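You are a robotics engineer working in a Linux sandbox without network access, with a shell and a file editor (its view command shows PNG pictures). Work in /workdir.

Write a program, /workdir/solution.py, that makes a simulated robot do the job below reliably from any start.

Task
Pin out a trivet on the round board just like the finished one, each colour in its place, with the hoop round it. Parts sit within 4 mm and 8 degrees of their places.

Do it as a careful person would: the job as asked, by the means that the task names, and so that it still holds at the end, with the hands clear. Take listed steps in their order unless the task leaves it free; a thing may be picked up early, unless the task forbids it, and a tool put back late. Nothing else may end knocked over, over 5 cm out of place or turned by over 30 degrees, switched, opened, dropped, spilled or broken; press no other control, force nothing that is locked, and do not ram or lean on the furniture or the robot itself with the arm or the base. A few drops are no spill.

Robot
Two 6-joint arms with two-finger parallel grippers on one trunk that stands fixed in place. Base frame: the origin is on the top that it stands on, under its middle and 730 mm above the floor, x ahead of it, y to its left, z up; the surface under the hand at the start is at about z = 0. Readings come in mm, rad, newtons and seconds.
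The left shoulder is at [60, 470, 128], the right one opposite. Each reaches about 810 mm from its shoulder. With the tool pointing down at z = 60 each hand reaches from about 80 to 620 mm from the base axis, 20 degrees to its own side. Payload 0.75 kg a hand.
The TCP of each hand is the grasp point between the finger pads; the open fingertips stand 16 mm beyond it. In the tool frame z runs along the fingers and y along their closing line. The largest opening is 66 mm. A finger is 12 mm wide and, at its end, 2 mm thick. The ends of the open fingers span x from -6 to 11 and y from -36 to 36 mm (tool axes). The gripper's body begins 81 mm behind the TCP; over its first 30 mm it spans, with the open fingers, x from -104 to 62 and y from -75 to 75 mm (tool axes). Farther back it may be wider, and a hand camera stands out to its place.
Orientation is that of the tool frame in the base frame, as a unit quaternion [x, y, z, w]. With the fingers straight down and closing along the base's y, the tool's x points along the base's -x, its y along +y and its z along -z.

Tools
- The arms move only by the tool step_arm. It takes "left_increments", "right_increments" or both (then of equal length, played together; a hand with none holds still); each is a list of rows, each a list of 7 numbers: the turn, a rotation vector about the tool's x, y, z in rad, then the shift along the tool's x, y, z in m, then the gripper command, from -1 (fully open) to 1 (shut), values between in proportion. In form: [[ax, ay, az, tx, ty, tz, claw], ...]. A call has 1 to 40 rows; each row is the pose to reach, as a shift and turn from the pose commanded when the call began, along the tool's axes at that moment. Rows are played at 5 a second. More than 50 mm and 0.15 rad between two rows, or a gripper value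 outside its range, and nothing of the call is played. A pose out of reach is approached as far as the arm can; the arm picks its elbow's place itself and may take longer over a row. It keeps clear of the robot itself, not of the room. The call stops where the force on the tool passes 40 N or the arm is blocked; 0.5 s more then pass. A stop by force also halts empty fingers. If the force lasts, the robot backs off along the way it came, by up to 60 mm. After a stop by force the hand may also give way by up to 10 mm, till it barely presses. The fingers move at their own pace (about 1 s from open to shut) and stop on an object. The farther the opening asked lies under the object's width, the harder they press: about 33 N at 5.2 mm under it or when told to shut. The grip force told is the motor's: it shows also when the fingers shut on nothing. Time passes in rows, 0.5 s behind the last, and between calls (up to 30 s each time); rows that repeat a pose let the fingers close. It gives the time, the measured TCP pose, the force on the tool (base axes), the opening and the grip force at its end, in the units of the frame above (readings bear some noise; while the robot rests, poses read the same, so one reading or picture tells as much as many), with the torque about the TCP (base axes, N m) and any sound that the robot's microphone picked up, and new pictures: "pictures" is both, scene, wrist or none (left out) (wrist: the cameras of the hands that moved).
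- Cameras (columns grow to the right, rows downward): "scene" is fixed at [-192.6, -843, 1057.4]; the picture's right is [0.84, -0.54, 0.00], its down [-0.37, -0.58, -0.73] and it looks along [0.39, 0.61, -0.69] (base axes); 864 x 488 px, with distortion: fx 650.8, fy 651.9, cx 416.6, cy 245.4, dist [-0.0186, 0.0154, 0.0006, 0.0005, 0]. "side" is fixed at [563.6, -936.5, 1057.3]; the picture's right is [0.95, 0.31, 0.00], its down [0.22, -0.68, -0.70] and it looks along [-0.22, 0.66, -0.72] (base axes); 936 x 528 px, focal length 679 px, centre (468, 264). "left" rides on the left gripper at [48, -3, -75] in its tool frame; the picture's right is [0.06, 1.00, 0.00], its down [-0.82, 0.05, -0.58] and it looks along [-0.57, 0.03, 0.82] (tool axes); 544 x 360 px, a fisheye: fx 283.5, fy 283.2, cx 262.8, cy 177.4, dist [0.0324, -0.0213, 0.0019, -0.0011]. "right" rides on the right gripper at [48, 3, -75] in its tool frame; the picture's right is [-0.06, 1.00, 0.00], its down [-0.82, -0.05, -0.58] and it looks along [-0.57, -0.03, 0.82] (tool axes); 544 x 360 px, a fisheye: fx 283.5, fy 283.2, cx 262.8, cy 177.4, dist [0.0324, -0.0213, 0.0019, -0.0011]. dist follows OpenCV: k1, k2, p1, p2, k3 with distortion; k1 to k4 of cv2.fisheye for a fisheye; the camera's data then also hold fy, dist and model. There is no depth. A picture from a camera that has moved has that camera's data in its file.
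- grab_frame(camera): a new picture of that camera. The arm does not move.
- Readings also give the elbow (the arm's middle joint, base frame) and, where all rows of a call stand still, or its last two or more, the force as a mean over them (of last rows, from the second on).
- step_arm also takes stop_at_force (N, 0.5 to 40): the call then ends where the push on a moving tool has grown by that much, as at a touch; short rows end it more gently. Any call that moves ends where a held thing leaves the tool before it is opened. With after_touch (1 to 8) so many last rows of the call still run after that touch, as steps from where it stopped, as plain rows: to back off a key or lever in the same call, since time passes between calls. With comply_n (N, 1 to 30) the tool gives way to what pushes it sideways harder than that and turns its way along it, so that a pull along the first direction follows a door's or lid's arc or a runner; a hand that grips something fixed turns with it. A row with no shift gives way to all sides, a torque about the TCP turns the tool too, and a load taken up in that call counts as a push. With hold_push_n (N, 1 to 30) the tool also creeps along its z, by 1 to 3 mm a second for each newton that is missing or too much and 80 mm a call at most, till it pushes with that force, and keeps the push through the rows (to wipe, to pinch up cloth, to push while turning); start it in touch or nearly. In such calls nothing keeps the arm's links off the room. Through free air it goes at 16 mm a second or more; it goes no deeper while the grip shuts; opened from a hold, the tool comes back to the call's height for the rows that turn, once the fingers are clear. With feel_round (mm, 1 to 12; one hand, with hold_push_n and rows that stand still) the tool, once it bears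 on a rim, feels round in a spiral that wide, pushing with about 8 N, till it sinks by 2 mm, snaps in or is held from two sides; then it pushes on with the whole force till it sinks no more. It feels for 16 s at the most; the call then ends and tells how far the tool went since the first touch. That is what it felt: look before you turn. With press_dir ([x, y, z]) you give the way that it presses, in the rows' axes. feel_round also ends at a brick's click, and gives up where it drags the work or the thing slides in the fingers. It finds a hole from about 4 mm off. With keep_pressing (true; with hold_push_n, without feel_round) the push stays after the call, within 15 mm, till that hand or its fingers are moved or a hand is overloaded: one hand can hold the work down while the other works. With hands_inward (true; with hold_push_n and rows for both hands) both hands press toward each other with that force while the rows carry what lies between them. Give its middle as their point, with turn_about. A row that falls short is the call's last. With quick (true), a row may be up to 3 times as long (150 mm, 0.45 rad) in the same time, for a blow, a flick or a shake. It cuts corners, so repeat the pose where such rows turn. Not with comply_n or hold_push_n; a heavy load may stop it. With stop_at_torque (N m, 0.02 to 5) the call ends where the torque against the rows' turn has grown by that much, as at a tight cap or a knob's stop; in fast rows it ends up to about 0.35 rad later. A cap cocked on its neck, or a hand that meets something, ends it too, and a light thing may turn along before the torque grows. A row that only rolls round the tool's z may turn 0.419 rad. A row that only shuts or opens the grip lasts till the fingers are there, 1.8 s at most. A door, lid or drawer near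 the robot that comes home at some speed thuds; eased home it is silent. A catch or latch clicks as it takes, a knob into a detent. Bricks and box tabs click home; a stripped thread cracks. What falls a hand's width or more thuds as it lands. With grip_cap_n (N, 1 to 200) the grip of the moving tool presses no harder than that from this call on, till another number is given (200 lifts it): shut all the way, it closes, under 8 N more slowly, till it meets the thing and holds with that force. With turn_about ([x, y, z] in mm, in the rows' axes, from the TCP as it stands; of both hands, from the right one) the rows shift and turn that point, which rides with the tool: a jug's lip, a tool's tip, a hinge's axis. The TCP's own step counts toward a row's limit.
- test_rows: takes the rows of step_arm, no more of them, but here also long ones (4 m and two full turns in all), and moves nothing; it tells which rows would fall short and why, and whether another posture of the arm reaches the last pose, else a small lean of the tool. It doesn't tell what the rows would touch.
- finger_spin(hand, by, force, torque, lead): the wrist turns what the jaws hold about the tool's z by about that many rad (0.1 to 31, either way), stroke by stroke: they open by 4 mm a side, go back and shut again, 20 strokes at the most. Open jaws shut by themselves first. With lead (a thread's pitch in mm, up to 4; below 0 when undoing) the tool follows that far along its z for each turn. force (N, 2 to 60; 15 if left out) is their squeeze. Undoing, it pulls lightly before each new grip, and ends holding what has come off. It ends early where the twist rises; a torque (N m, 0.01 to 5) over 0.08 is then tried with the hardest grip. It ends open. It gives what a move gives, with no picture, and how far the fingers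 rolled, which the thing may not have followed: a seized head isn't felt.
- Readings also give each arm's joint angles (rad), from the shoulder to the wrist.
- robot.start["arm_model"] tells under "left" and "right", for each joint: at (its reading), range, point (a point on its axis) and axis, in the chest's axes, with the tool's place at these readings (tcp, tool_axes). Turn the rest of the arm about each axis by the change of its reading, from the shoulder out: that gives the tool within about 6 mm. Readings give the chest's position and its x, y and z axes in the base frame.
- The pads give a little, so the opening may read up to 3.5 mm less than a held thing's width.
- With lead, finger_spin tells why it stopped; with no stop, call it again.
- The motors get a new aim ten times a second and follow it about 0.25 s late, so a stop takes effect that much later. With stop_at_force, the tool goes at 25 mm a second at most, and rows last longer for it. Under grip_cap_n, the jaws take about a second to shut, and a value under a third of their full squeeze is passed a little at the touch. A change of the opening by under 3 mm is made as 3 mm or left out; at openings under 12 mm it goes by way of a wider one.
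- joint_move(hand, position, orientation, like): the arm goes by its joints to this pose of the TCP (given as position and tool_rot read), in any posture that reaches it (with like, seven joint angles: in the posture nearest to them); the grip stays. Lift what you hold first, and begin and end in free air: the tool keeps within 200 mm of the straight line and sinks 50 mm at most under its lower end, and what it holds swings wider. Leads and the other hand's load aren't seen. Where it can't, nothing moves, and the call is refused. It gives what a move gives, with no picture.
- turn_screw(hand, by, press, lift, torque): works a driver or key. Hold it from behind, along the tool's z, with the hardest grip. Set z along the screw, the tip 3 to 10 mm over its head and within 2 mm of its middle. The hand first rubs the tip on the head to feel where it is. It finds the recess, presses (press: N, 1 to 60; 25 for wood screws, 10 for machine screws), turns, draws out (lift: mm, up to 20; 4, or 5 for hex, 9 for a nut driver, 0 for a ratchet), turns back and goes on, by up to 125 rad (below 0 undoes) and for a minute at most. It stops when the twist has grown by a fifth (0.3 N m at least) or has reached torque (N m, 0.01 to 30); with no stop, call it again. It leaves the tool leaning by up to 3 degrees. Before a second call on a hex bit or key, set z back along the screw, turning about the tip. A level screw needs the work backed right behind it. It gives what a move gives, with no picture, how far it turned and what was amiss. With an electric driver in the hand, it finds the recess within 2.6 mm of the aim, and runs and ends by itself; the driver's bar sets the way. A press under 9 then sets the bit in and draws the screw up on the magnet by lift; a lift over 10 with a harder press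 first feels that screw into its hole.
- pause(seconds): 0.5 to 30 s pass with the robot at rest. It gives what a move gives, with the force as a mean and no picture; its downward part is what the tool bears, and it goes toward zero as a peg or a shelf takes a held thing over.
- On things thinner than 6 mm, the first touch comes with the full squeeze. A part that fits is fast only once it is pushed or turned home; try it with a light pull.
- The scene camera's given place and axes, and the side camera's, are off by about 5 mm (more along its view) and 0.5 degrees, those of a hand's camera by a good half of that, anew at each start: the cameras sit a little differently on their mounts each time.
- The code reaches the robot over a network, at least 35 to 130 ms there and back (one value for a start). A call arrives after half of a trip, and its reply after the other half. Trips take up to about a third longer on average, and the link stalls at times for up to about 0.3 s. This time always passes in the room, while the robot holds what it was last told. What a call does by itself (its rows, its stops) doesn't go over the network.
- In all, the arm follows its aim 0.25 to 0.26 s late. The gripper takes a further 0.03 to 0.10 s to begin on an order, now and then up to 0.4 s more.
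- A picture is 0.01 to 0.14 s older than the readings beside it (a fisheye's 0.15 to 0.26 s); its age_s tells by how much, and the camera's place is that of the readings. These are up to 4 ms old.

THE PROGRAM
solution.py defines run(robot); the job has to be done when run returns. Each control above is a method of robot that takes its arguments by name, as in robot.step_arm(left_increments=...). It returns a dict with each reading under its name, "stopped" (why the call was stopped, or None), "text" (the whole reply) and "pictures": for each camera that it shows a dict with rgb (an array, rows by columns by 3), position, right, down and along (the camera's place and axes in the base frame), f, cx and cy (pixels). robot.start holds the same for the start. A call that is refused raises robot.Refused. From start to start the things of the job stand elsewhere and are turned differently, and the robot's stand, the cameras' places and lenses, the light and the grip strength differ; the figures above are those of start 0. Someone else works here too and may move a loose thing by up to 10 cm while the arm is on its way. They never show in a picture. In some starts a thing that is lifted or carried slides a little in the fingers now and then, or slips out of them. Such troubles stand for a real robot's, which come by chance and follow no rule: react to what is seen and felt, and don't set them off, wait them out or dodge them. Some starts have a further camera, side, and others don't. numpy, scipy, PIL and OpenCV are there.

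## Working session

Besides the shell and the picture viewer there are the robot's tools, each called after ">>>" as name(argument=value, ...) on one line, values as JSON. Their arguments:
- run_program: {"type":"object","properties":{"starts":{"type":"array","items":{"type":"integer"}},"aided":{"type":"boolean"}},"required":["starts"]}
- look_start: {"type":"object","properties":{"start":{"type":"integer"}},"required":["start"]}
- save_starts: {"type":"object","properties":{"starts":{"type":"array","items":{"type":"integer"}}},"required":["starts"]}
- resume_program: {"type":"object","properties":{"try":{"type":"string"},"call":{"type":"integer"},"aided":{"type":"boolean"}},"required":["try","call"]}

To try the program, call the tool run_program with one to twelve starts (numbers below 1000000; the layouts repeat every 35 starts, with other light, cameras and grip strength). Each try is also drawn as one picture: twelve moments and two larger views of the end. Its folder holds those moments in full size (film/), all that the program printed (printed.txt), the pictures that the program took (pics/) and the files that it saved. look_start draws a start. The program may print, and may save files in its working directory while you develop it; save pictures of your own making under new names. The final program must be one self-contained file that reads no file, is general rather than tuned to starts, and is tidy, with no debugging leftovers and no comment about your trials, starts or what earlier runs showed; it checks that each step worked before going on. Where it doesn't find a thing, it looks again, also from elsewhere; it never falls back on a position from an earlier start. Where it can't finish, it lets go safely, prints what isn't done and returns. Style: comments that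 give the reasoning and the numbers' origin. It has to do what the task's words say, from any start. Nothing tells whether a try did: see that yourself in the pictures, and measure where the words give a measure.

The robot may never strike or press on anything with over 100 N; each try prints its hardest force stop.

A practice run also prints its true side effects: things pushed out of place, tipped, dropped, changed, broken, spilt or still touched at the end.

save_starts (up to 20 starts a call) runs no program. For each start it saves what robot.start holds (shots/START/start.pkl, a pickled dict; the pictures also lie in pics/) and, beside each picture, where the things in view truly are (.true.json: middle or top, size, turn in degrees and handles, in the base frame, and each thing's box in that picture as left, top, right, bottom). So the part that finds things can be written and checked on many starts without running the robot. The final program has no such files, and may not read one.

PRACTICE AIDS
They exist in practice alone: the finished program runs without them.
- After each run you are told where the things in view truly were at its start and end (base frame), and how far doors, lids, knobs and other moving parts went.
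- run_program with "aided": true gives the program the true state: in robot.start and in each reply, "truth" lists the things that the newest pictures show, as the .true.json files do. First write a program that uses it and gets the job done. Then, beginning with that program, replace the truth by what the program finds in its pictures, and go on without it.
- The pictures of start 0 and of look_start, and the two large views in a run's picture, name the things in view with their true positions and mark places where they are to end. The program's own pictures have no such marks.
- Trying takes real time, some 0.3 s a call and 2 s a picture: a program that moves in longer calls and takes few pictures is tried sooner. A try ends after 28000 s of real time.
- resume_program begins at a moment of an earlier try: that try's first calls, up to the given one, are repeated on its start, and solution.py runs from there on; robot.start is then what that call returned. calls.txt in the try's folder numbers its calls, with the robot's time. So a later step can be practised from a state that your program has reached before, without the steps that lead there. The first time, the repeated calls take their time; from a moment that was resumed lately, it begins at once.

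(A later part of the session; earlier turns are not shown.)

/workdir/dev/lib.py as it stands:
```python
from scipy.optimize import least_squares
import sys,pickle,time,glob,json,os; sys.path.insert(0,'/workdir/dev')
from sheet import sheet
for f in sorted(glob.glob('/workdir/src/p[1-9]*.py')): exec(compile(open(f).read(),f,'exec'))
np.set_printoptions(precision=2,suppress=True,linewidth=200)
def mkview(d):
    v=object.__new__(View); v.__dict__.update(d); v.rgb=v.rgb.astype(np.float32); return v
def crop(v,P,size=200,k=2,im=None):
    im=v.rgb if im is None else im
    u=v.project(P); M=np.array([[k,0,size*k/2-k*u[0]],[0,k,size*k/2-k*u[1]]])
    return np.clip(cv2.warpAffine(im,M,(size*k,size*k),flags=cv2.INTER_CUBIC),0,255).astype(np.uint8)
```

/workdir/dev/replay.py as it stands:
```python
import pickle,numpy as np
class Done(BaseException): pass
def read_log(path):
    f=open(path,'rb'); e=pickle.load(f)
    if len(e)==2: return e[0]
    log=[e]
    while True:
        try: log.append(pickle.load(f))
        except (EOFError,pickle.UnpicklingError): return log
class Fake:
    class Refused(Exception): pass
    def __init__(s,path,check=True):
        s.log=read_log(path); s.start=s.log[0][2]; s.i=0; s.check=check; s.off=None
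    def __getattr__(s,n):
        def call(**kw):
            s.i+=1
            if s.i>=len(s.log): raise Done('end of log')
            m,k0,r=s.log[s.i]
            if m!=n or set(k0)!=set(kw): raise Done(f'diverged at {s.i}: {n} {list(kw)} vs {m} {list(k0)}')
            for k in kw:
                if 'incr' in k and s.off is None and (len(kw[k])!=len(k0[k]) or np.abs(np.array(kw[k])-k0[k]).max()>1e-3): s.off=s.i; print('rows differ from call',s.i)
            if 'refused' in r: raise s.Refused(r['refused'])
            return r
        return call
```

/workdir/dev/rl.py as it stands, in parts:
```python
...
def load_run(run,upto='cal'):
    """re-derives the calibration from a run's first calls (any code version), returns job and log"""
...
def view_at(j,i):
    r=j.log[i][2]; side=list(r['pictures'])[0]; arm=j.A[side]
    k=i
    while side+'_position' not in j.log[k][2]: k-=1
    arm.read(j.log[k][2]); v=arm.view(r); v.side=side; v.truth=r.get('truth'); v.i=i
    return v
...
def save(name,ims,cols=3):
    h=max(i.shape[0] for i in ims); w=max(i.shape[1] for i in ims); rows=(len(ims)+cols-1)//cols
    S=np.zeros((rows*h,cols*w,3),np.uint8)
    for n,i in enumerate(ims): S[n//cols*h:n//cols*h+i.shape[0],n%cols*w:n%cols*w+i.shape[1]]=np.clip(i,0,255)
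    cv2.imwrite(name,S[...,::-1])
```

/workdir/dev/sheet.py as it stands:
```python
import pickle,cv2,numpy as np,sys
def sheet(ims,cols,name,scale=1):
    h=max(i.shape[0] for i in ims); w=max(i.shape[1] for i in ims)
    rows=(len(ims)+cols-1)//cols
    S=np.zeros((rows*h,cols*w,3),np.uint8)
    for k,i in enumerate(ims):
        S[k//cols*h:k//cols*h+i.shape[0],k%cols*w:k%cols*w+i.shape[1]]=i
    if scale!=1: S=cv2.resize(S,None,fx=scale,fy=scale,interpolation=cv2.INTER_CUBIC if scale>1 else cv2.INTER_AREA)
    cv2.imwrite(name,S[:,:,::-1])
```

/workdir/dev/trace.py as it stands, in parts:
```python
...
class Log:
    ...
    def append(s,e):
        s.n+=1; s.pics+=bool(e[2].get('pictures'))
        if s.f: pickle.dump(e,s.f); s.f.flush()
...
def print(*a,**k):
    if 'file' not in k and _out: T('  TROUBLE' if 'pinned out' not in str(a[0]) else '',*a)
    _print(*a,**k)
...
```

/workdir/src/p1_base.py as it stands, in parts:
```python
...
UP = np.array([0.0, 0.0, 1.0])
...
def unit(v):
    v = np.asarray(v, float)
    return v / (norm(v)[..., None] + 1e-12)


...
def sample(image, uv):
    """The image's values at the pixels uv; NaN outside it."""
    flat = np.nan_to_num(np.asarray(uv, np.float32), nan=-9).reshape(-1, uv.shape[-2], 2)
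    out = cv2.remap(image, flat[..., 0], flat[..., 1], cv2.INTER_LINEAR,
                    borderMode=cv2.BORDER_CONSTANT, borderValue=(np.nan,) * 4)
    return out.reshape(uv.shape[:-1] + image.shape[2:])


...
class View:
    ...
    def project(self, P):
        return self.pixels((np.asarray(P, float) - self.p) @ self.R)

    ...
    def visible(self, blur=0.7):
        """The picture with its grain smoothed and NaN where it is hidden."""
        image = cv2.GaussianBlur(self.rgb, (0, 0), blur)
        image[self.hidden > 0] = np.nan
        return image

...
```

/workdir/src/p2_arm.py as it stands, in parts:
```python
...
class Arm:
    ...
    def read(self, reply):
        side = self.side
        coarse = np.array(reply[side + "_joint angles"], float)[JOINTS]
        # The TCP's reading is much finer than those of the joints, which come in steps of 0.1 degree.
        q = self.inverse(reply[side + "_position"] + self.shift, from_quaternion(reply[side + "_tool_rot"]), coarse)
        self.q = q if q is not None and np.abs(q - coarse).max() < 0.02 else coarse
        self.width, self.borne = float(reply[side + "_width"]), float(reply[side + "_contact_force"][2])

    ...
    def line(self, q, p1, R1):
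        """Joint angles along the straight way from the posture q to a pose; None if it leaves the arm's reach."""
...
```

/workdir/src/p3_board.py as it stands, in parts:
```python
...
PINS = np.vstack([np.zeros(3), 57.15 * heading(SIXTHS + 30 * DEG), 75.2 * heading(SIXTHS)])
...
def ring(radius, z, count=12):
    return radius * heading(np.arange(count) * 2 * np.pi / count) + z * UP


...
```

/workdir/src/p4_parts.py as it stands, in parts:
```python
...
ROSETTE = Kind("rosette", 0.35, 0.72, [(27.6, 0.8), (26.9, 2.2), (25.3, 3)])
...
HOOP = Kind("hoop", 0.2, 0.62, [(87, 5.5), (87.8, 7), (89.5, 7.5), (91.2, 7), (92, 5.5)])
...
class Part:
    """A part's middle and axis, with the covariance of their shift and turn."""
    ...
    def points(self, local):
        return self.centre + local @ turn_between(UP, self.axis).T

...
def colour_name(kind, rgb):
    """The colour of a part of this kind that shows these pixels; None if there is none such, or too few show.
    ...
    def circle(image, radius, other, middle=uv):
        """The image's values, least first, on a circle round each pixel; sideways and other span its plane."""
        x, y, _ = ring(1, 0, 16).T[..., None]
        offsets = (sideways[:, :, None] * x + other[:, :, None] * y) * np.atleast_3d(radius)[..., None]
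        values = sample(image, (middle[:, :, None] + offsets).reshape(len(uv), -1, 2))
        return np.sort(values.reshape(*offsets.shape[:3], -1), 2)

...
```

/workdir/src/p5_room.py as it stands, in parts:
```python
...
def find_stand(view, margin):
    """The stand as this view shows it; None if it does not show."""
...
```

View /workdir/t.png

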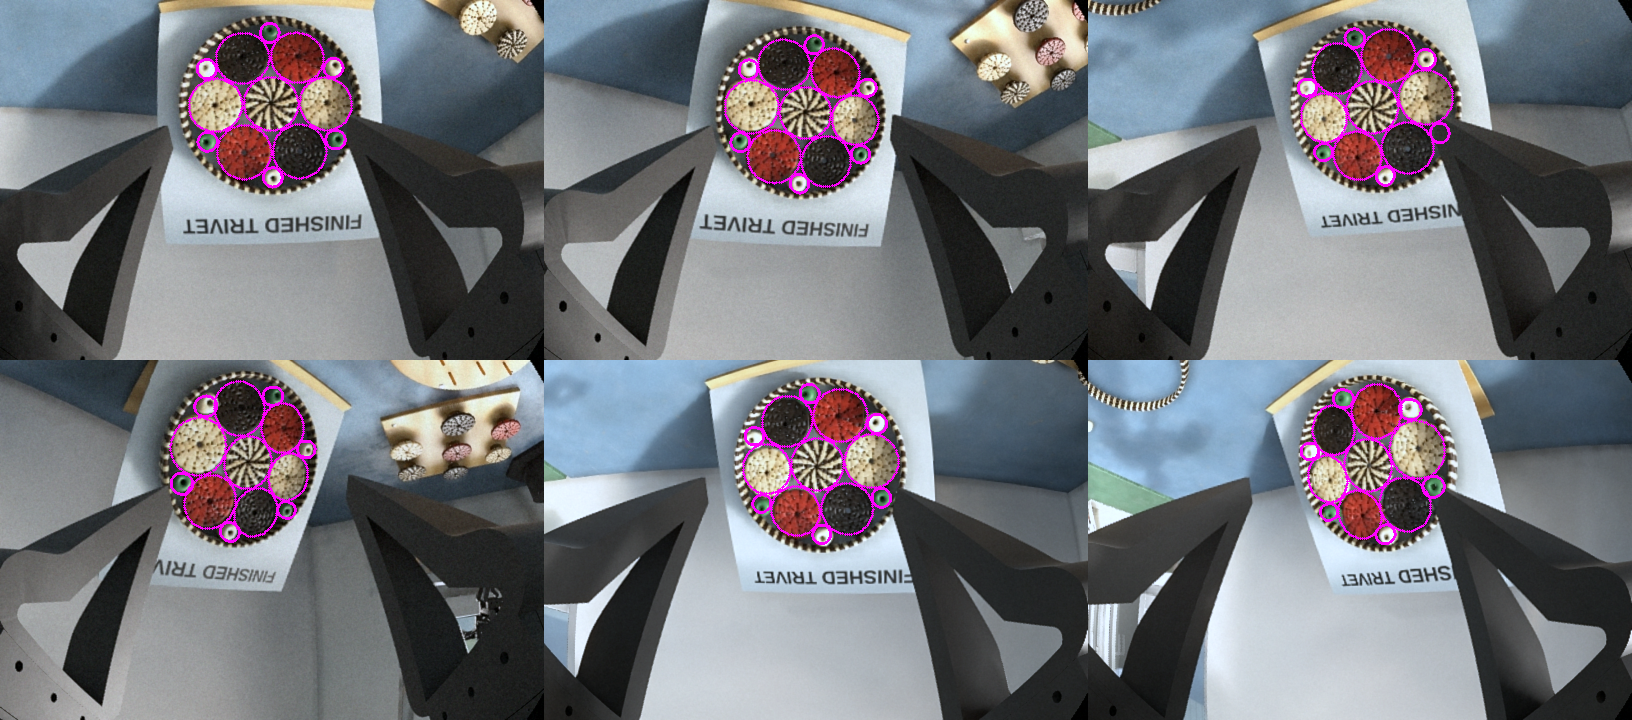

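```bash
cd /workdir; cat > dev/q2.py <<'E'
import sys
exec(open('/workdir/dev/rl.py').read())
j=load_run(sys.argv[1])
for i in (21,22,23,29,30,39):
    v=view_at(j,i); st=find_stand(v,8)
    for k in (2,5):
        p=Part(ROSETTE,None,st.middle+st.R@(PINS[k]+UP*(ROSETTE.half-HOOP.half)),st.R[:,2])
        facing=unit(v.p-p.centre)
        P = p.points(np.stack([ring(r, np.sign(p.axis @ facing) * 3, 48) for r in (14, 17, 20, 23)], 1))
        rgb = np.minimum(sample(v.visible(0.4), v.project(P)), v.white) + 3
        rgb /= np.percentile(v.rgb[::4, ::4].mean(2), 85)
        out=[]
        for some in [rgb,*np.split(rgb,6)]:
            x=some.reshape(-1,3); x=x[np.isfinite(x[:,0])]
            if len(x)<3: out.append('--'); continue
            d,l,b=np.log(np.percentile(x.mean(1),[20,50,80])); r,_,bl=np.log(np.median(x/x[:,1:2],0))
            out.append(f'{str(colour_name(ROSETTE,some.reshape(-1,3)))[:2]}({r:.2f},{bl:.2f},l{l:.1f},s{b-d:.2f})')
        print(i,k,' '.join(out))
print([a.gains for a in j.arms])
E
python dev/q2.py 017_start719; cat dev/col.py dev/mkcol.py; ls cache
```

```text
21 2 st(0.11,-0.23,l-0.2,s0.58) st(0.11,-0.22,l-0.4,s0.42) cr(0.13,-0.25,l-0.5,s0.16) cr(0.14,-0.26,l-0.5,s0.40) cr(0.07,-0.19,l0.1,s0.23) cr(0.07,-0.19,l0.1,s0.16) cr(0.10,-0.23,l-0.0,s0.19)
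21 5 cr(0.07,-0.21,l0.1,s0.20) cr(0.05,-0.19,l0.1,s0.16) cr(0.07,-0.20,l0.1,s0.18) cr(0.11,-0.25,l-0.0,s0.20) cr(0.07,-0.20,l0.1,s0.21) cr(0.06,-0.18,l0.1,s0.13) cr(0.11,-0.26,l-0.0,s0.21)
22 2 st(0.09,-0.21,l-0.1,s0.50) cr(0.10,-0.22,l-0.3,s0.37) cr(0.11,-0.22,l-0.4,s0.21) cr(0.12,-0.24,l-0.4,s0.37) cr(0.05,-0.16,l0.1,s0.21) cr(0.05,-0.18,l0.1,s0.21) cr(0.09,-0.22,l0.0,s0.16)
22 5 cr(0.06,-0.19,l0.1,s0.22) cr(0.05,-0.17,l0.1,s0.21) cr(0.06,-0.19,l0.1,s0.18) cr(0.09,-0.22,l0.0,s0.28) cr(0.05,-0.16,l0.1,s0.17) cr(0.04,-0.17,l0.1,s0.15) cr(0.11,-0.24,l-0.1,s0.18)
23 2 st(0.09,-0.21,l-0.2,s0.54) cr(0.09,-0.21,l-0.3,s0.30) cr(0.09,-0.21,l-0.4,s0.25) cr(0.11,-0.24,l-0.5,s0.27) cr(0.08,-0.19,l0.0,s0.35) cr(0.04,-0.16,l0.1,s0.21) cr(0.09,-0.23,l0.0,s0.21)
23 5 cr(0.08,-0.22,l0.1,s0.22) cr(0.06,-0.19,l0.1,s0.21) cr(0.05,-0.18,l0.1,s0.16) cr(0.10,-0.24,l0.1,s0.18) cr(0.08,-0.21,l0.1,s0.27) cr(0.07,-0.21,l0.0,s0.21) cr(0.10,-0.23,l0.0,s0.22)
29 2 st(0.07,-0.20,l-0.2,s0.53) st(0.07,-0.19,l-0.3,s0.44) cr(0.10,-0.22,l-0.5,s0.23) cr(0.11,-0.25,l-0.5,s0.36) cr(0.05,-0.17,l-0.0,s0.22) cr(0.03,-0.14,l-0.0,s0.16) cr(0.07,-0.19,l-0.0,s0.20)
29 5 cr(0.04,-0.17,l0.0,s0.16) cr(0.03,-0.15,l0.0,s0.16) cr(0.03,-0.16,l0.0,s0.17) cr(0.07,-0.21,l-0.0,s0.17) cr(0.02,-0.13,l0.1,s0.11) cr(0.03,-0.15,l0.0,s0.13) cr(0.07,-0.21,l-0.0,s0.21)
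30 2 st(0.07,-0.19,l-0.2,s0.54) cr(0.08,-0.19,l-0.4,s0.30) cr(0.09,-0.21,l-0.5,s0.21) cr(0.09,-0.21,l-0.5,s0.34) cr(0.03,-0.14,l-0.0,s0.21) cr(0.02,-0.14,l0.0,s0.16) cr(0.07,-0.20,l-0.1,s0.24)
30 5 cr(0.04,-0.18,l-0.0,s0.22) cr(0.02,-0.15,l0.0,s0.12) cr(0.04,-0.18,l-0.0,s0.20) cr(0.06,-0.21,l-0.0,s0.18) st(0.06,-0.19,l-0.0,s0.44) cr(0.03,-0.15,l-0.0,s0.28) cr(0.06,-0.19,l-0.0,s0.16)
39 2 cr(0.09,-0.20,l-0.2,s0.39) cr(0.09,-0.20,l-0.2,s0.21) cr(0.10,-0.21,l-0.3,s0.20) cr(0.11,-0.23,l-0.4,s0.32) cr(0.09,-0.20,l-0.0,s0.37) cr(0.06,-0.16,l0.1,s0.18) cr(0.10,-0.23,l-0.0,s0.17)
39 5 cr(0.08,-0.20,l0.0,s0.26) cr(0.07,-0.20,l0.1,s0.23) cr(0.05,-0.17,l0.1,s0.19) cr(0.09,-0.24,l0.0,s0.23) cr(0.05,-0.18,l0.1,s0.13) cr(0.07,-0.20,l-0.0,s0.20) cr(0.11,-0.24,l-0.0,s0.31)
[array([0.93, 1.  , 1.13], dtype=float32), array([0.95, 1.  , 1.09], dtype=float32)]
exec(open('dev/lib.py').read())
D=[d for f in sorted(glob.glob('cache/*.col')) for d in pickle.load(open(f,'rb'))]
def feats(d):
    rgb=(d['raw'].reshape(-1,3)+3)/d['e']; rgb=rgb[np.isfinite(rgb[:,0])]
    if len(rgb)<20: return np.full(5,np.nan)
    dark,light,bright=np.log(np.percentile(rgb.mean(1),[20,50,80])); red,_,blue=np.log(np.median(rgb/rgb[:,1:2],0))
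    return np.array([red,blue,light,bright-dark,bright])
for d in D: d['f']=feats(d)
def classify(d):
    k=dict(rosette=ROSETTE,bead=BEAD)[d['kind']]; rgb=(d['raw']+3)/d['e']
    whole,*sectors=(colour_name(k,s.reshape(-1,3)) for s in [rgb,*np.split(rgb,6)])
    change=np.abs(np.diff(np.log(rgb.sum(2)),axis=0))
    if k is BEAD and whole=='cream' and (change>.2).sum()>.22*np.isfinite(change).sum(): return None
    shown=np.isfinite(rgb[...,0]).reshape(6,-1).mean(1)>1/3
    return whole if sectors.count(whole)>(.45 if k is BEAD else .7)*shown.sum() else None
def report():
    C=collections.Counter(('stand' in d,d['kind'],d['colour'],str(classify(d))) for d in D)
    for k in sorted(C): print(k,C[k])
if __name__=='__main__':
    report()
    cols=dict(red=(255,0,0),black=(0,0,0),cream=(230,170,0),striped=(0,0,255),green=(0,160,0)); rng=[(-.9,1.2),(-.7,.3),(-2,.6),(0,2)]; ims=[]
    for kind,a,b in [('rosette',0,2),('rosette',0,1),('rosette',1,3),('rosette',1,2),('rosette',2,3),('bead',0,1)]:
        im=np.full((480,520,3),255,np.uint8); X=lambda v:int((v-rng[a][0])/(rng[a][1]-rng[a][0])*520); Y=lambda v:int(480-(v-rng[b][0])/(rng[b][1]-rng[b][0])*480)
        for t in np.arange(-2,2.1,.2):
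            cv2.line(im,(X(t),0),(X(t),480),(220,220,220)); cv2.line(im,(0,Y(t)),(520,Y(t)),(220,220,220)); cv2.putText(im,f'{t:.1f}',(X(t)-10,475),0,.35,(0,0,0)); cv2.putText(im,f'{t:.1f}',(0,Y(t)+3),0,.35,(0,0,0))
        for d in D:
            if d['kind']==kind and np.isfinite(d['f'][0]): cv2.circle(im,(X(d['f'][a]),Y(d['f'][b])),*((4,cols[d['colour']],1) if 'stand' in d else (1,cols[d['colour']],-1)))
        n=['red','blue','light','spread']; cv2.putText(im,f'{kind} x {n[a]} y {n[b]}',(40,16),0,.5,(0,0,0)); ims.append(im)
    cv2.imwrite('t.png',np.vstack([np.hstack(ims[:3]),np.hstack(ims[3:])])[...,::-1])
exec(open('dev/rl.py').read())
for run in sys.argv[1:]:
    if os.path.exists(f'cache/{run}.col'): continue
    j=load_run(run); off=level(j.board.centre-[min((230,280,330),key=lambda x:abs(x-j.board.centre[0])),40,0]); out=[]
    for i,(n,kw,r) in enumerate(j.log[:450]):
        P=r.get('pictures') or {}
        if i<21 or not ('left' in P or 'right' in P) or n=='start': continue
        v=view_at(j,i)
        if j.A[v.side].width<60: continue
        e=np.percentile(v.rgb[::4,::4].mean(2),85); im=v.visible(.4)
        for t in v.truth:
            k=ROSETTE if 'rosette' in t['name'] else BEAD if 'bead' in t['name'] else None
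            if not k or t['tilt']>10: continue
            c=np.array(t['centre'])+off; w=c-v.p
            if norm(w)>520 or unit(w)[2]>-.6 or not np.isfinite(sample(im,v.project(c[None]))).all(): continue
            p=Part(k,None,c,UP,doubt([3,3,1],.01)).fit(v,doubt(0,0),(10,3))
            if p.seen<.6 or p.match<.4: continue
            facing=unit(v.p-p.centre)
            Q=p.centre+np.stack([ring(r,0,24) for r in (4.5,6,7.5)],1)@turn_between(UP,facing).T if k is BEAD else p.points(np.stack([ring(r,3,48) for r in (14,17,20,23)],1))
            out.append(dict(run=run,i=i,kind=k.name,colour=t['name'].split()[0],raw=np.minimum(sample(im,v.project(Q)),v.white),e=e,dist=norm(w),match=p.match,seen=p.seen,pic=crop(v,p.centre,int(2.6*k.radius*283/norm(w)),1)))
    for i in range(15,32):
        P=j.log[i][2].get('pictures') or {}
        if not('left' in P or 'right' in P): continue
        v=view_at(j,i); w=j.stand.middle-v.p
        if norm(w)>400 or unit(w)@v.R[:,2]<.85: continue
        s=find_stand(v,8)
        if not s: continue
        e=np.percentile(v.rgb[::4,::4].mean(2),85); im=v.visible(.4)
        for k,pin,c in zip(KINDS,PINS,'sbcrbcrcgcgcg'):
            p=Part(k,None,s.middle+s.R@(pin+UP*(k.half-HOOP.half)),s.R[:,2]); facing=unit(v.p-p.centre)
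            Q=p.centre+np.stack([ring(r,0,24) for r in (4.5,6,7.5)],1)@turn_between(UP,facing).T if k is BEAD else p.points(np.stack([ring(r,3,48) for r in (14,17,20,23)],1))
            raw=np.minimum(sample(im,v.project(Q)),v.white)
            if np.isfinite(raw).mean()>.6: out.append(dict(run=run,i=i,kind=k.name,colour=dict(s='striped',b='black',c='cream',r='red',g='green')[c],raw=raw,e=e,dist=norm(w),match=1,seen=1,stand=1,pic=crop(v,p.centre,int(2.6*k.radius*283/norm(w)),1)))
    pickle.dump(out,open(f'cache/{run}.col','wb')); print(run,len(out),flush=True)
012_start0.col
012_start0.hold
012_start17.col
012_start17.hold
012_start23.col
012_start23.hold
012_start4.col
012_start4.hold
013_start114.col
013_start114.hold
013_start150.col
013_start150.hold
013_start187.col
013_start187.hold
013_start223.col
013_start223.hold
013_start265.col
013_start265.hold
013_start301.col
013_start301.hold
013_start340.col
013_start340.hold
013_start379.col
013_start379.hold
013_start41.col
013_start41.hold
013_start415.col
013_start415.hold
013_start453.col
013_start453.hold
013_start78.col
013_start78.hold
014_start526.col
014_start527.col
014_start528.col
014_start530.col
014_start532.col
014_start536.col
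014_start539.col
014_start540.col
014_start541.col
014_start543.col
014_start544.col
014_start547.col
old
wb.pkl
```

```bash
cd /workdir; R=$(ls runs | grep -E '^01[567]'); (echo $R | cut -d' ' -f1-18 | xargs timeout 560 python dev/mkcol.py > /tmp/a.txt 2>&1 &) ; echo $R | cut -d' ' -f19-36 | xargs timeout 560 python dev/mkcol.py > /tmp/b.txt 2>&1; tail -n 2 /tmp/a.txt /tmp/b.txt; ls cache/*.col | wc -l
```

```text
==> /tmp/a.txt <==
016_start653 347
016_start655 274

==> /tmp/b.txt <==
017_start726 348
017_start730 319
64
```

```bash
cd /workdir; cat runs/017_start631/printed.txt | cut -c1-160 | uniq -c; grep -v -E 'notice|shift' runs/017_start631/trace.txt | cut -c1-210 | sed -n 1,110p
```

```text
      2 No cream rosette was found.
      1 Trying again for the cream bead: the cream bead is no longer where it was.
      1 No cream rosette was found.
      2 Trying again for the cream rosette: no hand can get at the cream rosette.
      1 Traceback (most recent call last):
      1   File "<frozen runpy>", line 203, in _run_module_as_main
      1   File "<frozen runpy>", line 88, in _run_code
      1   File "solution.py", line 1992, in run
      1     try: _run(_tap)
      1          ~~~~^^^^^^
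      1   File "solution.py", line 1915, in run
      1     job.work()
      1     ~~~~~~~~^^
      1   File "solution.py", line 1907, in work
      1     self.fill(seat)
      1     ~~~~~~~~~^^^^^^
      1   File "solution.py", line 1966, in g
      1     r=f(*a,**k); after(r,pre,*a,**k); return r
      1   File "solution.py", line 1867, in fill
      1     part = self.locate(seat)
      1   File "solution.py", line 1824, in locate
      1     part = self.inspect(hint)
      1   File "solution.py", line 1966, in g
      1     r=f(*a,**k); after(r,pre,*a,**k); return r
      1   File "solution.py", line 1382, in inspect
      1     for view in itertools.islice(self.views_of(hint.centre, 300 if hint.kind is HOOP else 175), 3):
      1                 ~~~~~~~~~~~~~~~~^^^^^^^^^^^^^^^^^^^^^^^^^^^^^^^^^^^^^^^^^^^^^^^^^^^^^^^^^^^^^^^^^^
      1   File "solution.py", line 1333, in views_of
      1     yield self.travel(arm, q)
      1           ~~~~~~~~~~~^^^^^^^^
      1   File "solution.py", line 1966, in g
      1     r=f(*a,**k); after(r,pre,*a,**k); return r
      1   File "solution.py", line 1306, in travel
      1     return arm.follow(path, look=True)
      1            ~~~~~~~~~~^^^^^^^^^^^^^^^^^
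      1   File "solution.py", line 408, in follow
      1     view = self.play(aims, look)
      1   File "solution.py", line 332, in play
      1     reply = self.robot.step_arm(**{self.side + "_increments": rows}, **options)
      1   File "solution.py", line 1946, in call
      1     if len(s.log)>MAXCALLS: raise SystemError('dev abort')
      1                             ^^^^^^^^^^^^^^^^^^^^^^^^^^^^^^
      1 SystemError: dev abort
   5      6 board [280.  45.  18.] stand [538.7  19.  110. ] 5
  12     31 cal left 7 [279.8  38.9  18. ] 0.2 [ 0.  -0.7  0.4  1.1 -1.   2.3] [-0.   0.  -0.2] chi 0.59
  19     61 cal right 6 [282.3  41.8  18. ] 0.5 [ 0.2  0.1  0.   1.4 -2.  -1.4] [-0.1 -1.6  2.1] chi 0.79
  21     70 sample sbcrbcrcgcgcg [543.7  22.  105. ] 5
  38    149 FILL striped rosette [282.3  41.8  21. ]
  40    159   inspect [402.  345.1  20.5] -> striped rosette [399.3 344.5  25.1] t0 m0.67 [true striped [398.0, 344.0, 25.0] t0]
  40    159   grasp left hold [ 3.   0.  11.5] tilt 6 turn -3 direct
  41    164    settle True 0 [-0.1 -1.2  0.3] F5
  43    167    settle True 1 [0.3 0.1 0.5] F4
  44    170    load [ 2.4 -0.1 11.1] [6.7 0.3] m0.69 sw0.5 w54.1 new at [400.  345.   25.3] t1 [true striped [398.0, 344.0, 25.0] t0]
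  46    178    load [ 2.4 -0.1 11.1] [6.7 0.3] m0.69 sw0.5 w54.1 same at [282.5  41.2  55. ] t2 [true striped [280.0, 40.0, 56.0] t3]
  48    180    load [ 2.4 -0.1 11.1] [6.7 0.3] m0.69 sw0.5 w54.1 same at [282.4  40.8  47.4] t2 [true striped [279.0, 39.0, 48.0] t3]
  49    182    settle True 1 [ 0.2 -0.  -0.7] F2
  51    186    settle True 0 [-0.   0.2 -1.1] F1
  52    186    load [ 2.4 -0.1 11.1] [6.7 0.3] m0.69 sw0.5 w54.1 same at [282.4  42.1  30.6] t0 [true striped [279.0, 40.0, 31.0] t1]
  52    186   insert True
  55    191    shows striped rosette [-0.2 -0.  -0.3] t1 m0.84 s1.00 striped [true striped [280.0, 40.0, 21.0] t0]
  55    191 DONE striped rosette [true striped [280.0, 40.0, 21.0] t0]
  55    191 FILL black rosette [331.5  70.8  21. ]
  57    198   inspect [311.4 209.9  24. ] -> black rosette [311.4 213.1  25. ] t0 m0.77 [true black [310.0, 212.0, 25.0] t0]
  57    198   grasp left hold [ 3.   0.  11.5] tilt 6 turn 1 direct
  58    203    settle True 0 [ 0.5 -0.5  1.2] F4
  60    206    settle True 1 [-0.3 -0.3 -0.8] F-0
  61    209    load [ 3.  -0.4 10.4] [ 6.8 -0.1] m0.84 sw0.6 w54.1 new at [311.9 212.8  25.6] t1 [true black [310.0, 211.0, 25.0] t0]
  63    214    load [ 3.  -0.4 10.4] [ 6.8 -0.1] m0.84 sw0.6 w54.1 same at [331.7  72.5  53.7] t2 [true black [329.0, 71.0, 53.0] t3]
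  65    216    load [ 3.  -0.4 10.4] [ 6.8 -0.1] m0.84 sw0.6 w54.1 same at [329.9  70.   44.6] t1 [true black [328.0, 68.0, 44.0] t2]
  67    219    settle True 2 [-0.3  0.2 -0.5] F-7
  69    223    settle True 0 [-0.6  0.3 -0.7] F2
  70    223    load [ 3.  -0.4 10.4] [ 6.8 -0.1] m0.84 sw0.6 w54.1 same at [331.4  70.6  32. ] t0 [true black [329.0, 69.0, 31.0] t1]
  70    223   insert True
  73    229    shows black rosette [-0.2 -0.1  0.1] t1 m0.82 s1.00 black [true black [329.0, 68.0, 21.0] t0]
  73    229 DONE black rosette [true black [329.0, 68.0, 21.0] t0]
  73    229 FILL cream rosette [281.8  98.9  21. ]
  75    236   inspect [404.  255.4  19.6] -> cream rosette [399.6 256.7  25.1] t0 m0.78 [true cream [398.0, 256.0, 25.0] t0]
  75    236   grasp left hold [ 3.   0.  11.5] tilt 6 turn -4 direct
  76    241    settle True 0 [-0.4 -0.3 -0.2] F5
  78    244    settle True 1 [ 0.6  0.3 -0.1] F1
  79    247    load [ 3.1 -0.1 11. ] [ 4.6 -1.1] m0.64 sw0.7 w54.9 new at [401.3 257.6  25.5] t2 [true cream [399.0, 256.0, 25.0] t0]
  81    253    load [ 3.1 -0.1 11. ] [ 4.6 -1.1] m0.64 sw0.7 w54.9 same at [281.4 100.   54. ] t3 [true cream [279.0, 98.0, 55.0] t2]
  83    255    load [ 3.1 -0.1 11. ] [ 4.6 -1.1] m0.64 sw0.7 w54.9 same at [282.1  99.   46.1] t2 [true cream [280.0, 97.0, 47.0] t2]
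  84    257    settle True 1 [ 0.  -0.3 -1.3] F0
  86    260    settle True 0 [ 1.  -0.1 -0.1] F2
  87    260    load [ 3.1 -0.1 11. ] [ 4.6 -1.1] m0.64 sw0.7 w54.9 same at [283.3  98.5  31.7] t0 [true cream [281.0, 97.0, 33.0] t4]
  87    260   insert True
  90    266    NOSHOW cream rosette [-0.3  0.5 -0.3] t1 m0.79 s1.00 None [true cream [279.0, 98.0, 21.0] t0]
  91    269    NOSHOW cream rosette [-0.8  1.1  0.1] t1 m0.83 s1.00 None [true cream [279.0, 98.0, 21.0] t0]
  94    283   inspect [283.3  98.5  21. ] -> None
  97    296   inspect [227.5 350.8  17.7] -> cream rosette [222.9 345.2  25. ] t0 m0.67 [true cream [222.0, 344.0, 25.0] t0]
  97    296   grasp left hold [ 3.   0.  11.5] tilt 6 turn -2 direct
  99    303    settle True 1 [ 0.6 -0.9 -1. ] F-1
 102    307    settle True 2 [ 0.5  0.  -0.7] F0
 103    310    load [ 4.3 -0.6 10.8] [ 6.6 -0.4] m0.61 sw0.2 w54.6 new at [223.4 345.4  25.1] t1 [true cream [223.0, 344.0, 25.0] t0]
 105    317    load [ 4.3 -0.6 10.8] [ 6.6 -0.4] m0.61 sw0.2 w54.6 same at [282.4  99.4  52.4] t2 [true cream [281.0, 97.0, 51.0] t3]
 107    319    load [ 4.3 -0.6 10.8] [ 6.6 -0.4] m0.61 sw0.2 w54.6 same at [283.   98.1  45.8] t2 [true cream [281.0, 96.0, 45.0] t3]
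 107    319    settle True 0 [ 0.4 -0.3  1.6] F-1
 110    324    settle True 1 [-0.5 -0.2 -0.9] F-4
 111    324    load [ 4.5 -0.4 11.7] [ 6.6 -0.4] m0.60 sw0.2 w54.6 new at [282.   98.9  30.2] t0 [true cream [280.0, 96.0, 30.0] t4]
 111    324   insert True
 114    330    NOSHOW cream rosette [-0.  -0.4  2. ] t9 m0.72 s1.00 None [true cream [279.0, 97.0, 21.0] t0]
 115    332    NOSHOW cream rosette [-0.6  0.3  0.6] t0 m0.84 s1.00 None [true cream [279.0, 97.0, 21.0] t0]
 118    346   inspect [282.   98.9  21. ] -> None
 130    398   inspect [281.2 100.5  22.7] -> None
 190    708   inspect [281.7 100.7  22.8] -> None
 220    898   TROUBLE No cream rosette was found.
 220    898 FAILED cream rosette [true cream [279.0, 97.0, 21.0] t0]
 220    898 FILL red rosette [232.5  69.9  21. ]
 224    918   inspect [218.9 249.4  19.5] -> red rosette [223.5 258.2  25. ] t0 m0.85 [true red [222.0, 256.0, 25.0] t0]
 224    918   grasp left hold [ 3.   0.  11.5] tilt 6 turn -3 direct
 225    922    settle True 0 [ 0.9 -0.8  1.8] F5
 228    926    settle True 2 [-0.4 -0.3 -0.1] F5
 229    929    load [ 2.5 -0.3 11.2] [ 6.2 -0.1] m0.87 sw0.2 w55.1 new at [223.2 257.6  24.5] t0 [true red [221.0, 255.0, 25.0] t0]
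 231    935    load [ 2.5 -0.3 11.2] [ 6.2 -0.1] m0.87 sw0.2 w55.1 same at [232.3  70.2  54.1] t3 [true red [230.0, 68.0, 54.0] t3]
 233    937    load [ 2.5 -0.3 11.2] [ 6.2 -0.1] m0.87 sw0.2 w55.1 same at [234.5  70.8  46.5] t2 [true red [232.0, 69.0, 47.0] t2]
 234    938    settle True 1 [-0.2  0.3 -0.7] F-1
 236    942    settle True 0 [-0.5 -0.3 -0.1] F0
 237    942    load [ 2.5 -0.3 11.2] [ 6.2 -0.1] m0.87 sw0.2 w55.1 same at [232.5  70.4  31.4] t0 [true red [230.0, 68.0, 31.0] t0]
 237    942   insert True
 240    948    shows red rosette [0.5 0.4 0. ] t1 m0.85 s1.00 red [true red [231.0, 69.0, 21.0] t0]
 240    948 DONE red rosette [true red [231.0, 69.0, 21.0] t0]
 240    948 FILL black rosette [233.   12.8  21. ]
 242    956   inspect [311.1 393.4  23.4] -> black rosette [311.1 388.   25. ] t0 m0.78 [true black [310.0, 388.0, 25.0] t0]
 242    956   grasp left hold [ 3.   0.  11.5] tilt 6 turn -5 direct
 245    963    settle False 2 [1.3 1.6 1.1] F-4
 247    966    settle True 1 [-0.8  0.3 -0.1] F1
 248    969    load [ 2.9 -0.3 11.3] [ 6.6 -0. ] m0.82 sw0.4 w54.1 new at [312.1 388.5  25.2] t0 [true black [310.0, 388.0, 25.0] t0]
 250    978    ARRIVE OFF [ 0.5  0.7 -4. ]
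 250    978    load [ 2.9 -0.3 11.3] [ 6.6 -0. ] m0.82 sw0.4 w54.1 same at [233.5  13.8  50.8] t2 [true black [231.0, 12.0, 51.0] t3]
 252    979    load [ 2.9 -0.3 11.3] [ 6.6 -0. ] m0.82 sw0.4 w54.1 same at [233.9  12.4  46.2] t2 [true black [231.0, 10.0, 47.0] t2]
 253    980    settle True 1 [-0.   0.3 -1.4] F3
 257    987    settle False 2 [ 0.4 -0.1  1.9] F-4
 258    987    load [ 2.9 -0.3 11.3] [ 6.6 -0. ] m0.82 sw0.4 w54.1 same at [233.4  13.9  33.1] t0 [true black [231.0, 12.0, 34.0] t1]
 258    987   insert True
 261    993    shows black rosette [-0.3 -0.5  0. ] t2 m0.75 s1.00 black [true black [230.0, 11.0, 21.0] t0]
 261    993 DONE black rosette [true black [230.0, 11.0, 21.0] t0]
 261    993 FILL cream rosette [282.8 -15.4  21. ]
 294   1147    ARRIVE OFF [ 3.6 -1.6 -0.9]
 297   1164   inspect [285.9 101.6  21.5] -> None
 337   1385   inspect [287.  105.4  18.9] -> None
 368   1574   TROUBLE No cream rosette was found.
 368   1574 FAILED cream rosette 
 368   1574 FILL red rosette [332.   13.6  21. ]
 372   1593   inspect [307.8 294.4  19.1] -> red rosette [311.2 301.2  25. ] t0 m0.83 [true red [310.0, 300.0, 25.0] t0]
 372   1593   grasp left hold [ 3.   0.  11.5] tilt 6 turn -3 direct
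 373   1597    settle True 0 [0.4 0.5 0.6] F5
 376   1601    settle True 2 [ 0.8 -0.3 -0.4] F-3
 377   1604    load [ 3.6 -0.3 10.6] [7.  0.1] m0.90 sw0.5 w54.9 new at [311.4 301.4  25.4] t1 [true red [310.0, 300.0, 25.0] t0]
 379   1612    load [ 3.6 -0.3 10.6] [7.  0.1] m0.90 sw0.5 w54.9 same at [332.5  14.6  55.4] t2 [true red [330.0, 13.0, 55.0] t3]
 381   1614    load [ 3.6 -0.3 10.6] [7.  0.1] m0.90 sw0.5 w54.9 same at [334.4  11.5  48.3] t2 [true red [332.0, 10.0, 47.0] t3]
 389   1622    settle False 8 [0.9 1.  0. ] F-2
 391   1626    settle True 0 [-0.3  0.6 -0.9] F2
```

```bash
cd /workdir; cat > dev/q3.py <<'E'
import sys
exec(open('/workdir/dev/rl.py').read())
j=load_run('017_start631'); ims=[]
for i in (90,91,114,115):
    v=view_at(j,i); ims.append(crop(v,np.array([281.8,98.9,24]),150,3))
save('t.png',ims,4)
E
python dev/q3.py; python dev/col.py | tr '\n' ' '; python dev/q3.py
```

```text
(False, 'bead', 'cream', 'None') 134 (False, 'bead', 'cream', 'cream') 2923 (False, 'bead', 'green', 'None') 11 (False, 'bead', 'green', 'green') 3225 (False, 'rosette', 'black', 'None') 7 (False, 'rosette', 'black', 'black') 3225 (False, 'rosette', 'cream', 'None') 136 (False, 'rosette', 'cream', 'black') 19 (False, 'rosette', 'cream', 'cream') 2560 (False, 'rosette', 'red', 'red') 2694 (False, 'rosette', 'striped', 'None') 101 (False, 'rosette', 'striped', 'cream') 25 (False, 'rosette', 'striped', 'striped') 1544 (True, 'bead', 'cream', 'None') 60 (True, 'bead', 'cream', 'cream') 634 (True, 'bead', 'green', 'None') 5 (True, 'bead', 'green', 'green') 709 (True, 'rosette', 'black', 'black') 470 (True, 'rosette', 'cream', 'None') 32 (True, 'rosette', 'cream', 'cream') 443 (True, 'rosette', 'red', 'red') 474 (True, 'rosette', 'striped', 'None') 7 (True, 'rosette', 'striped',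 'striped') 232 
```

View /workdir/t.png

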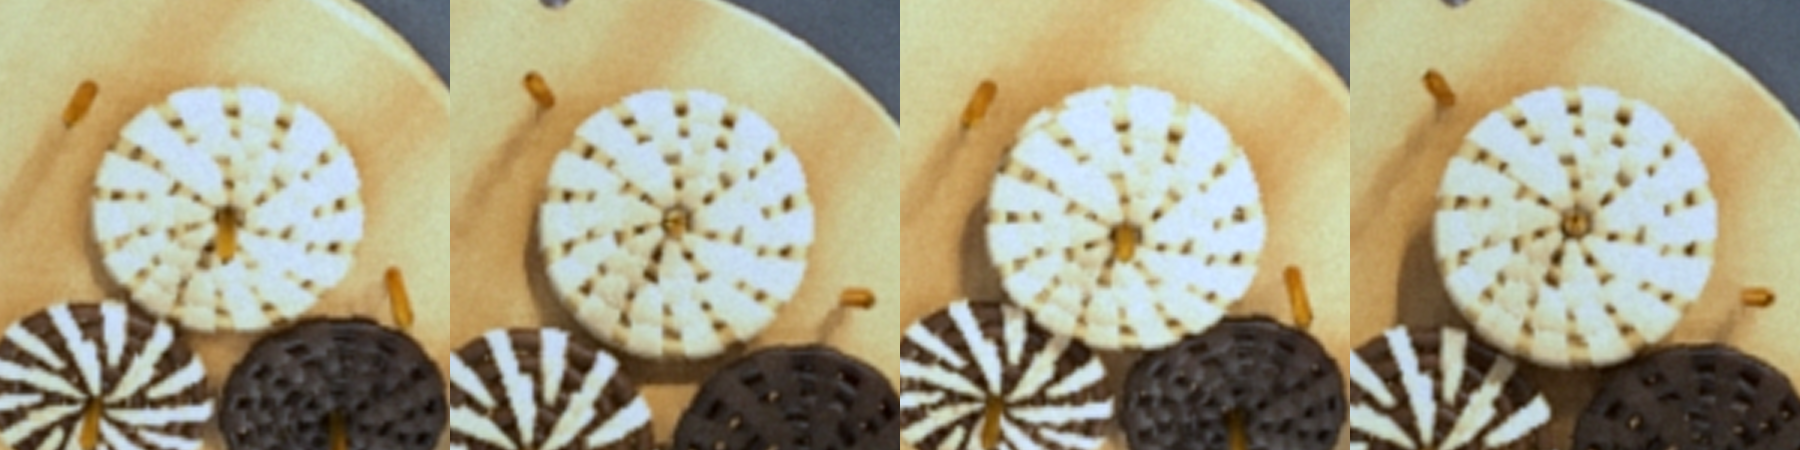

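```bash
cd /workdir; python dev/col.py >/dev/null
```

```text
(no output)
```

View /workdir/t.png

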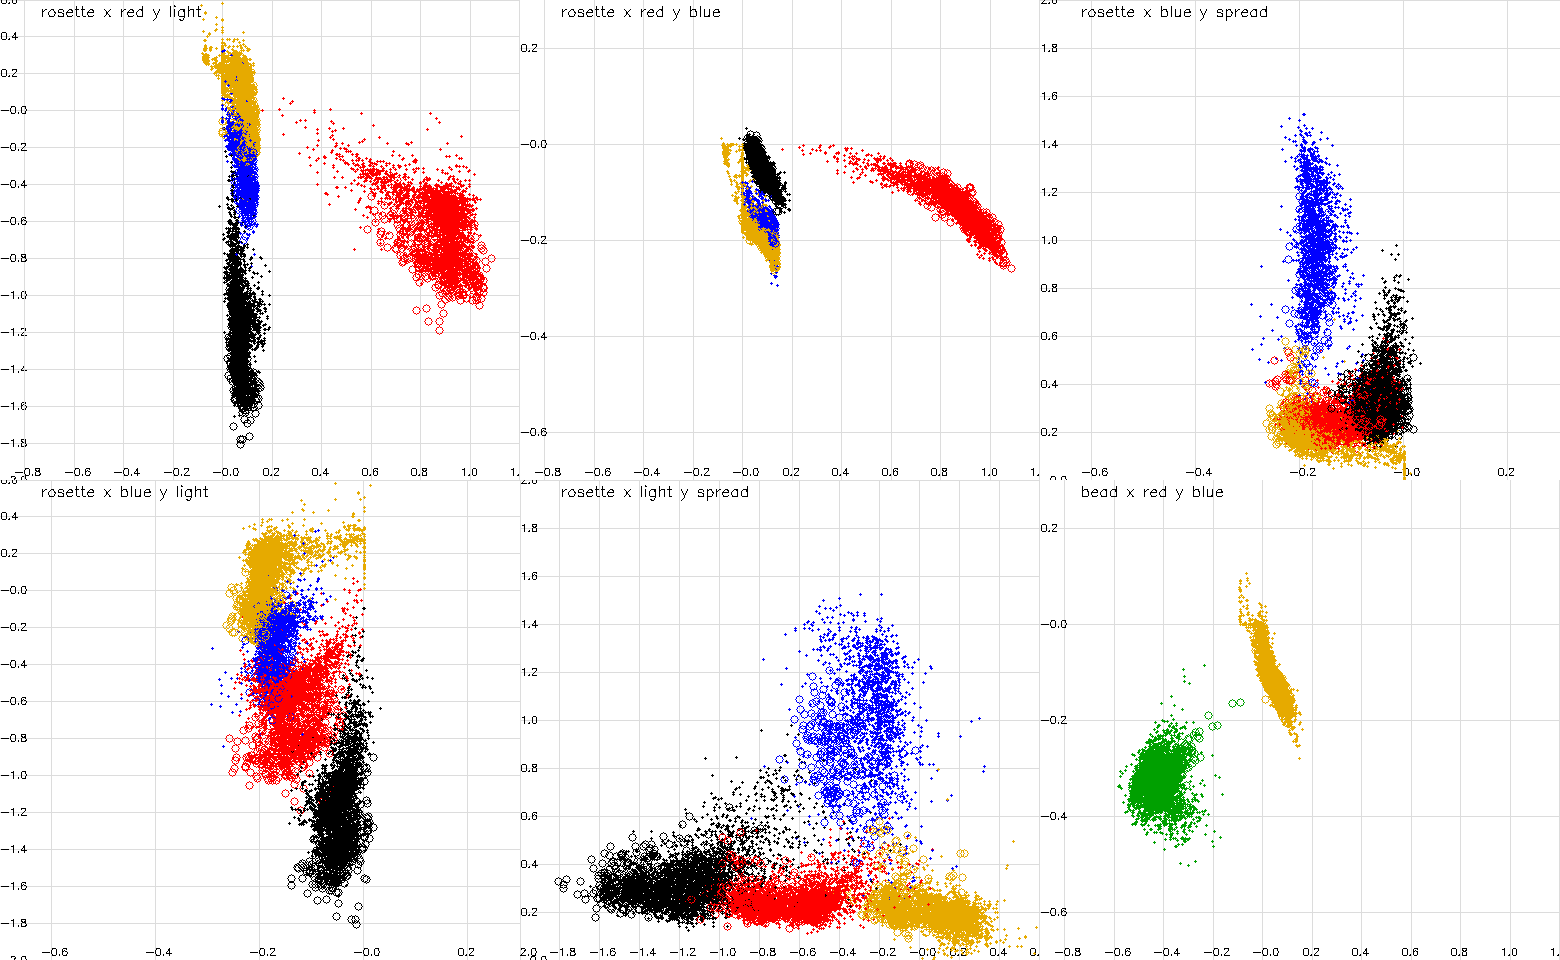

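```bash
cd /workdir; cat > dev/col2.py <<'E'
exec(open('dev/lib.py').read())
import warnings; warnings.simplefilter('ignore')
D=[d for f in sorted(glob.glob('cache/*.col')) for d in pickle.load(open(f,'rb'))]
def feats(rgb):
    L=np.log(rgb.mean(2)); ch=np.abs(L[2:]-L[:-2]); rip=np.nanmean(ch) ; rip2=np.nanmedian(ch)
    x=rgb.reshape(-1,3); x=x[np.isfinite(x[:,0])]
    if len(x)<10: return np.full(7,np.nan)
    dark,light,bright=np.log(np.percentile(x.mean(1),[20,50,80])); red,_,blue=np.log(np.median(x/x[:,1:2],0))
    return np.array([red,blue,light,bright-dark,dark,rip,rip2])
if __name__=='__main__':
    R=[d for d in D if d['kind']=='rosette']
    for d in R: d['f']=feats((d['raw']+3)/d['e'])
    cols=dict(red=(255,0,0),black=(0,0,0),cream=(230,170,0),striped=(0,0,255),green=(0,160,0)); rng=[(-.2,.4),(-.4,.1),(-2,.6),(0,1.6),(-2,.6),(0,1.4),(0,1.4)]; ims=[]
    n=['red','blue','light','spread','dark','rip','ripmed']
    for a,b in [(1,4),(1,5),(1,6),(4,5),(2,5),(3,5)]:
        im=np.full((480,520,3),255,np.uint8); X=lambda v:int((v-rng[a][0])/(rng[a][1]-rng[a][0])*520); Y=lambda v:int(480-(v-rng[b][0])/(rng[b][1]-rng[b][0])*480)
        for t in np.arange(-2,2.1,.1 if a==1 else .2):
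            cv2.line(im,(X(t),0),(X(t),480),(220,220,220)); cv2.putText(im,f'{t:.1f}',(X(t)-10,475),0,.35,(0,0,0))
        for t in np.arange(-2,2.1,.2):
            cv2.line(im,(0,Y(t)),(520,Y(t)),(220,220,220));  cv2.putText(im,f'{t:.1f}',(0,Y(t)+3),0,.35,(0,0,0))
        for d in R:
            if d['colour']!='red' and np.isfinite(d['f']).all(): cv2.circle(im,(X(d['f'][a]),Y(d['f'][b])),*((3,cols[d['colour']],1) if 'stand' in d else (1,cols[d['colour']],-1)))
        cv2.putText(im,f'x {n[a]} y {n[b]}',(40,16),0,.5,(0,0,0)); ims.append(im)
    cv2.imwrite('t.png',np.vstack([np.hstack(ims[:3]),np.hstack(ims[3:])])[...,::-1])
    print(collections.Counter(d['run'] for d in R if d['f'][0]<-.02))
E
python dev/col2.py
```

```text
Counter({'017_start631': 98, '016_start631': 23, '014_start543': 8, '015_start625': 7, '015_start543': 3, '017_start720': 2, '015_start594': 1})
```

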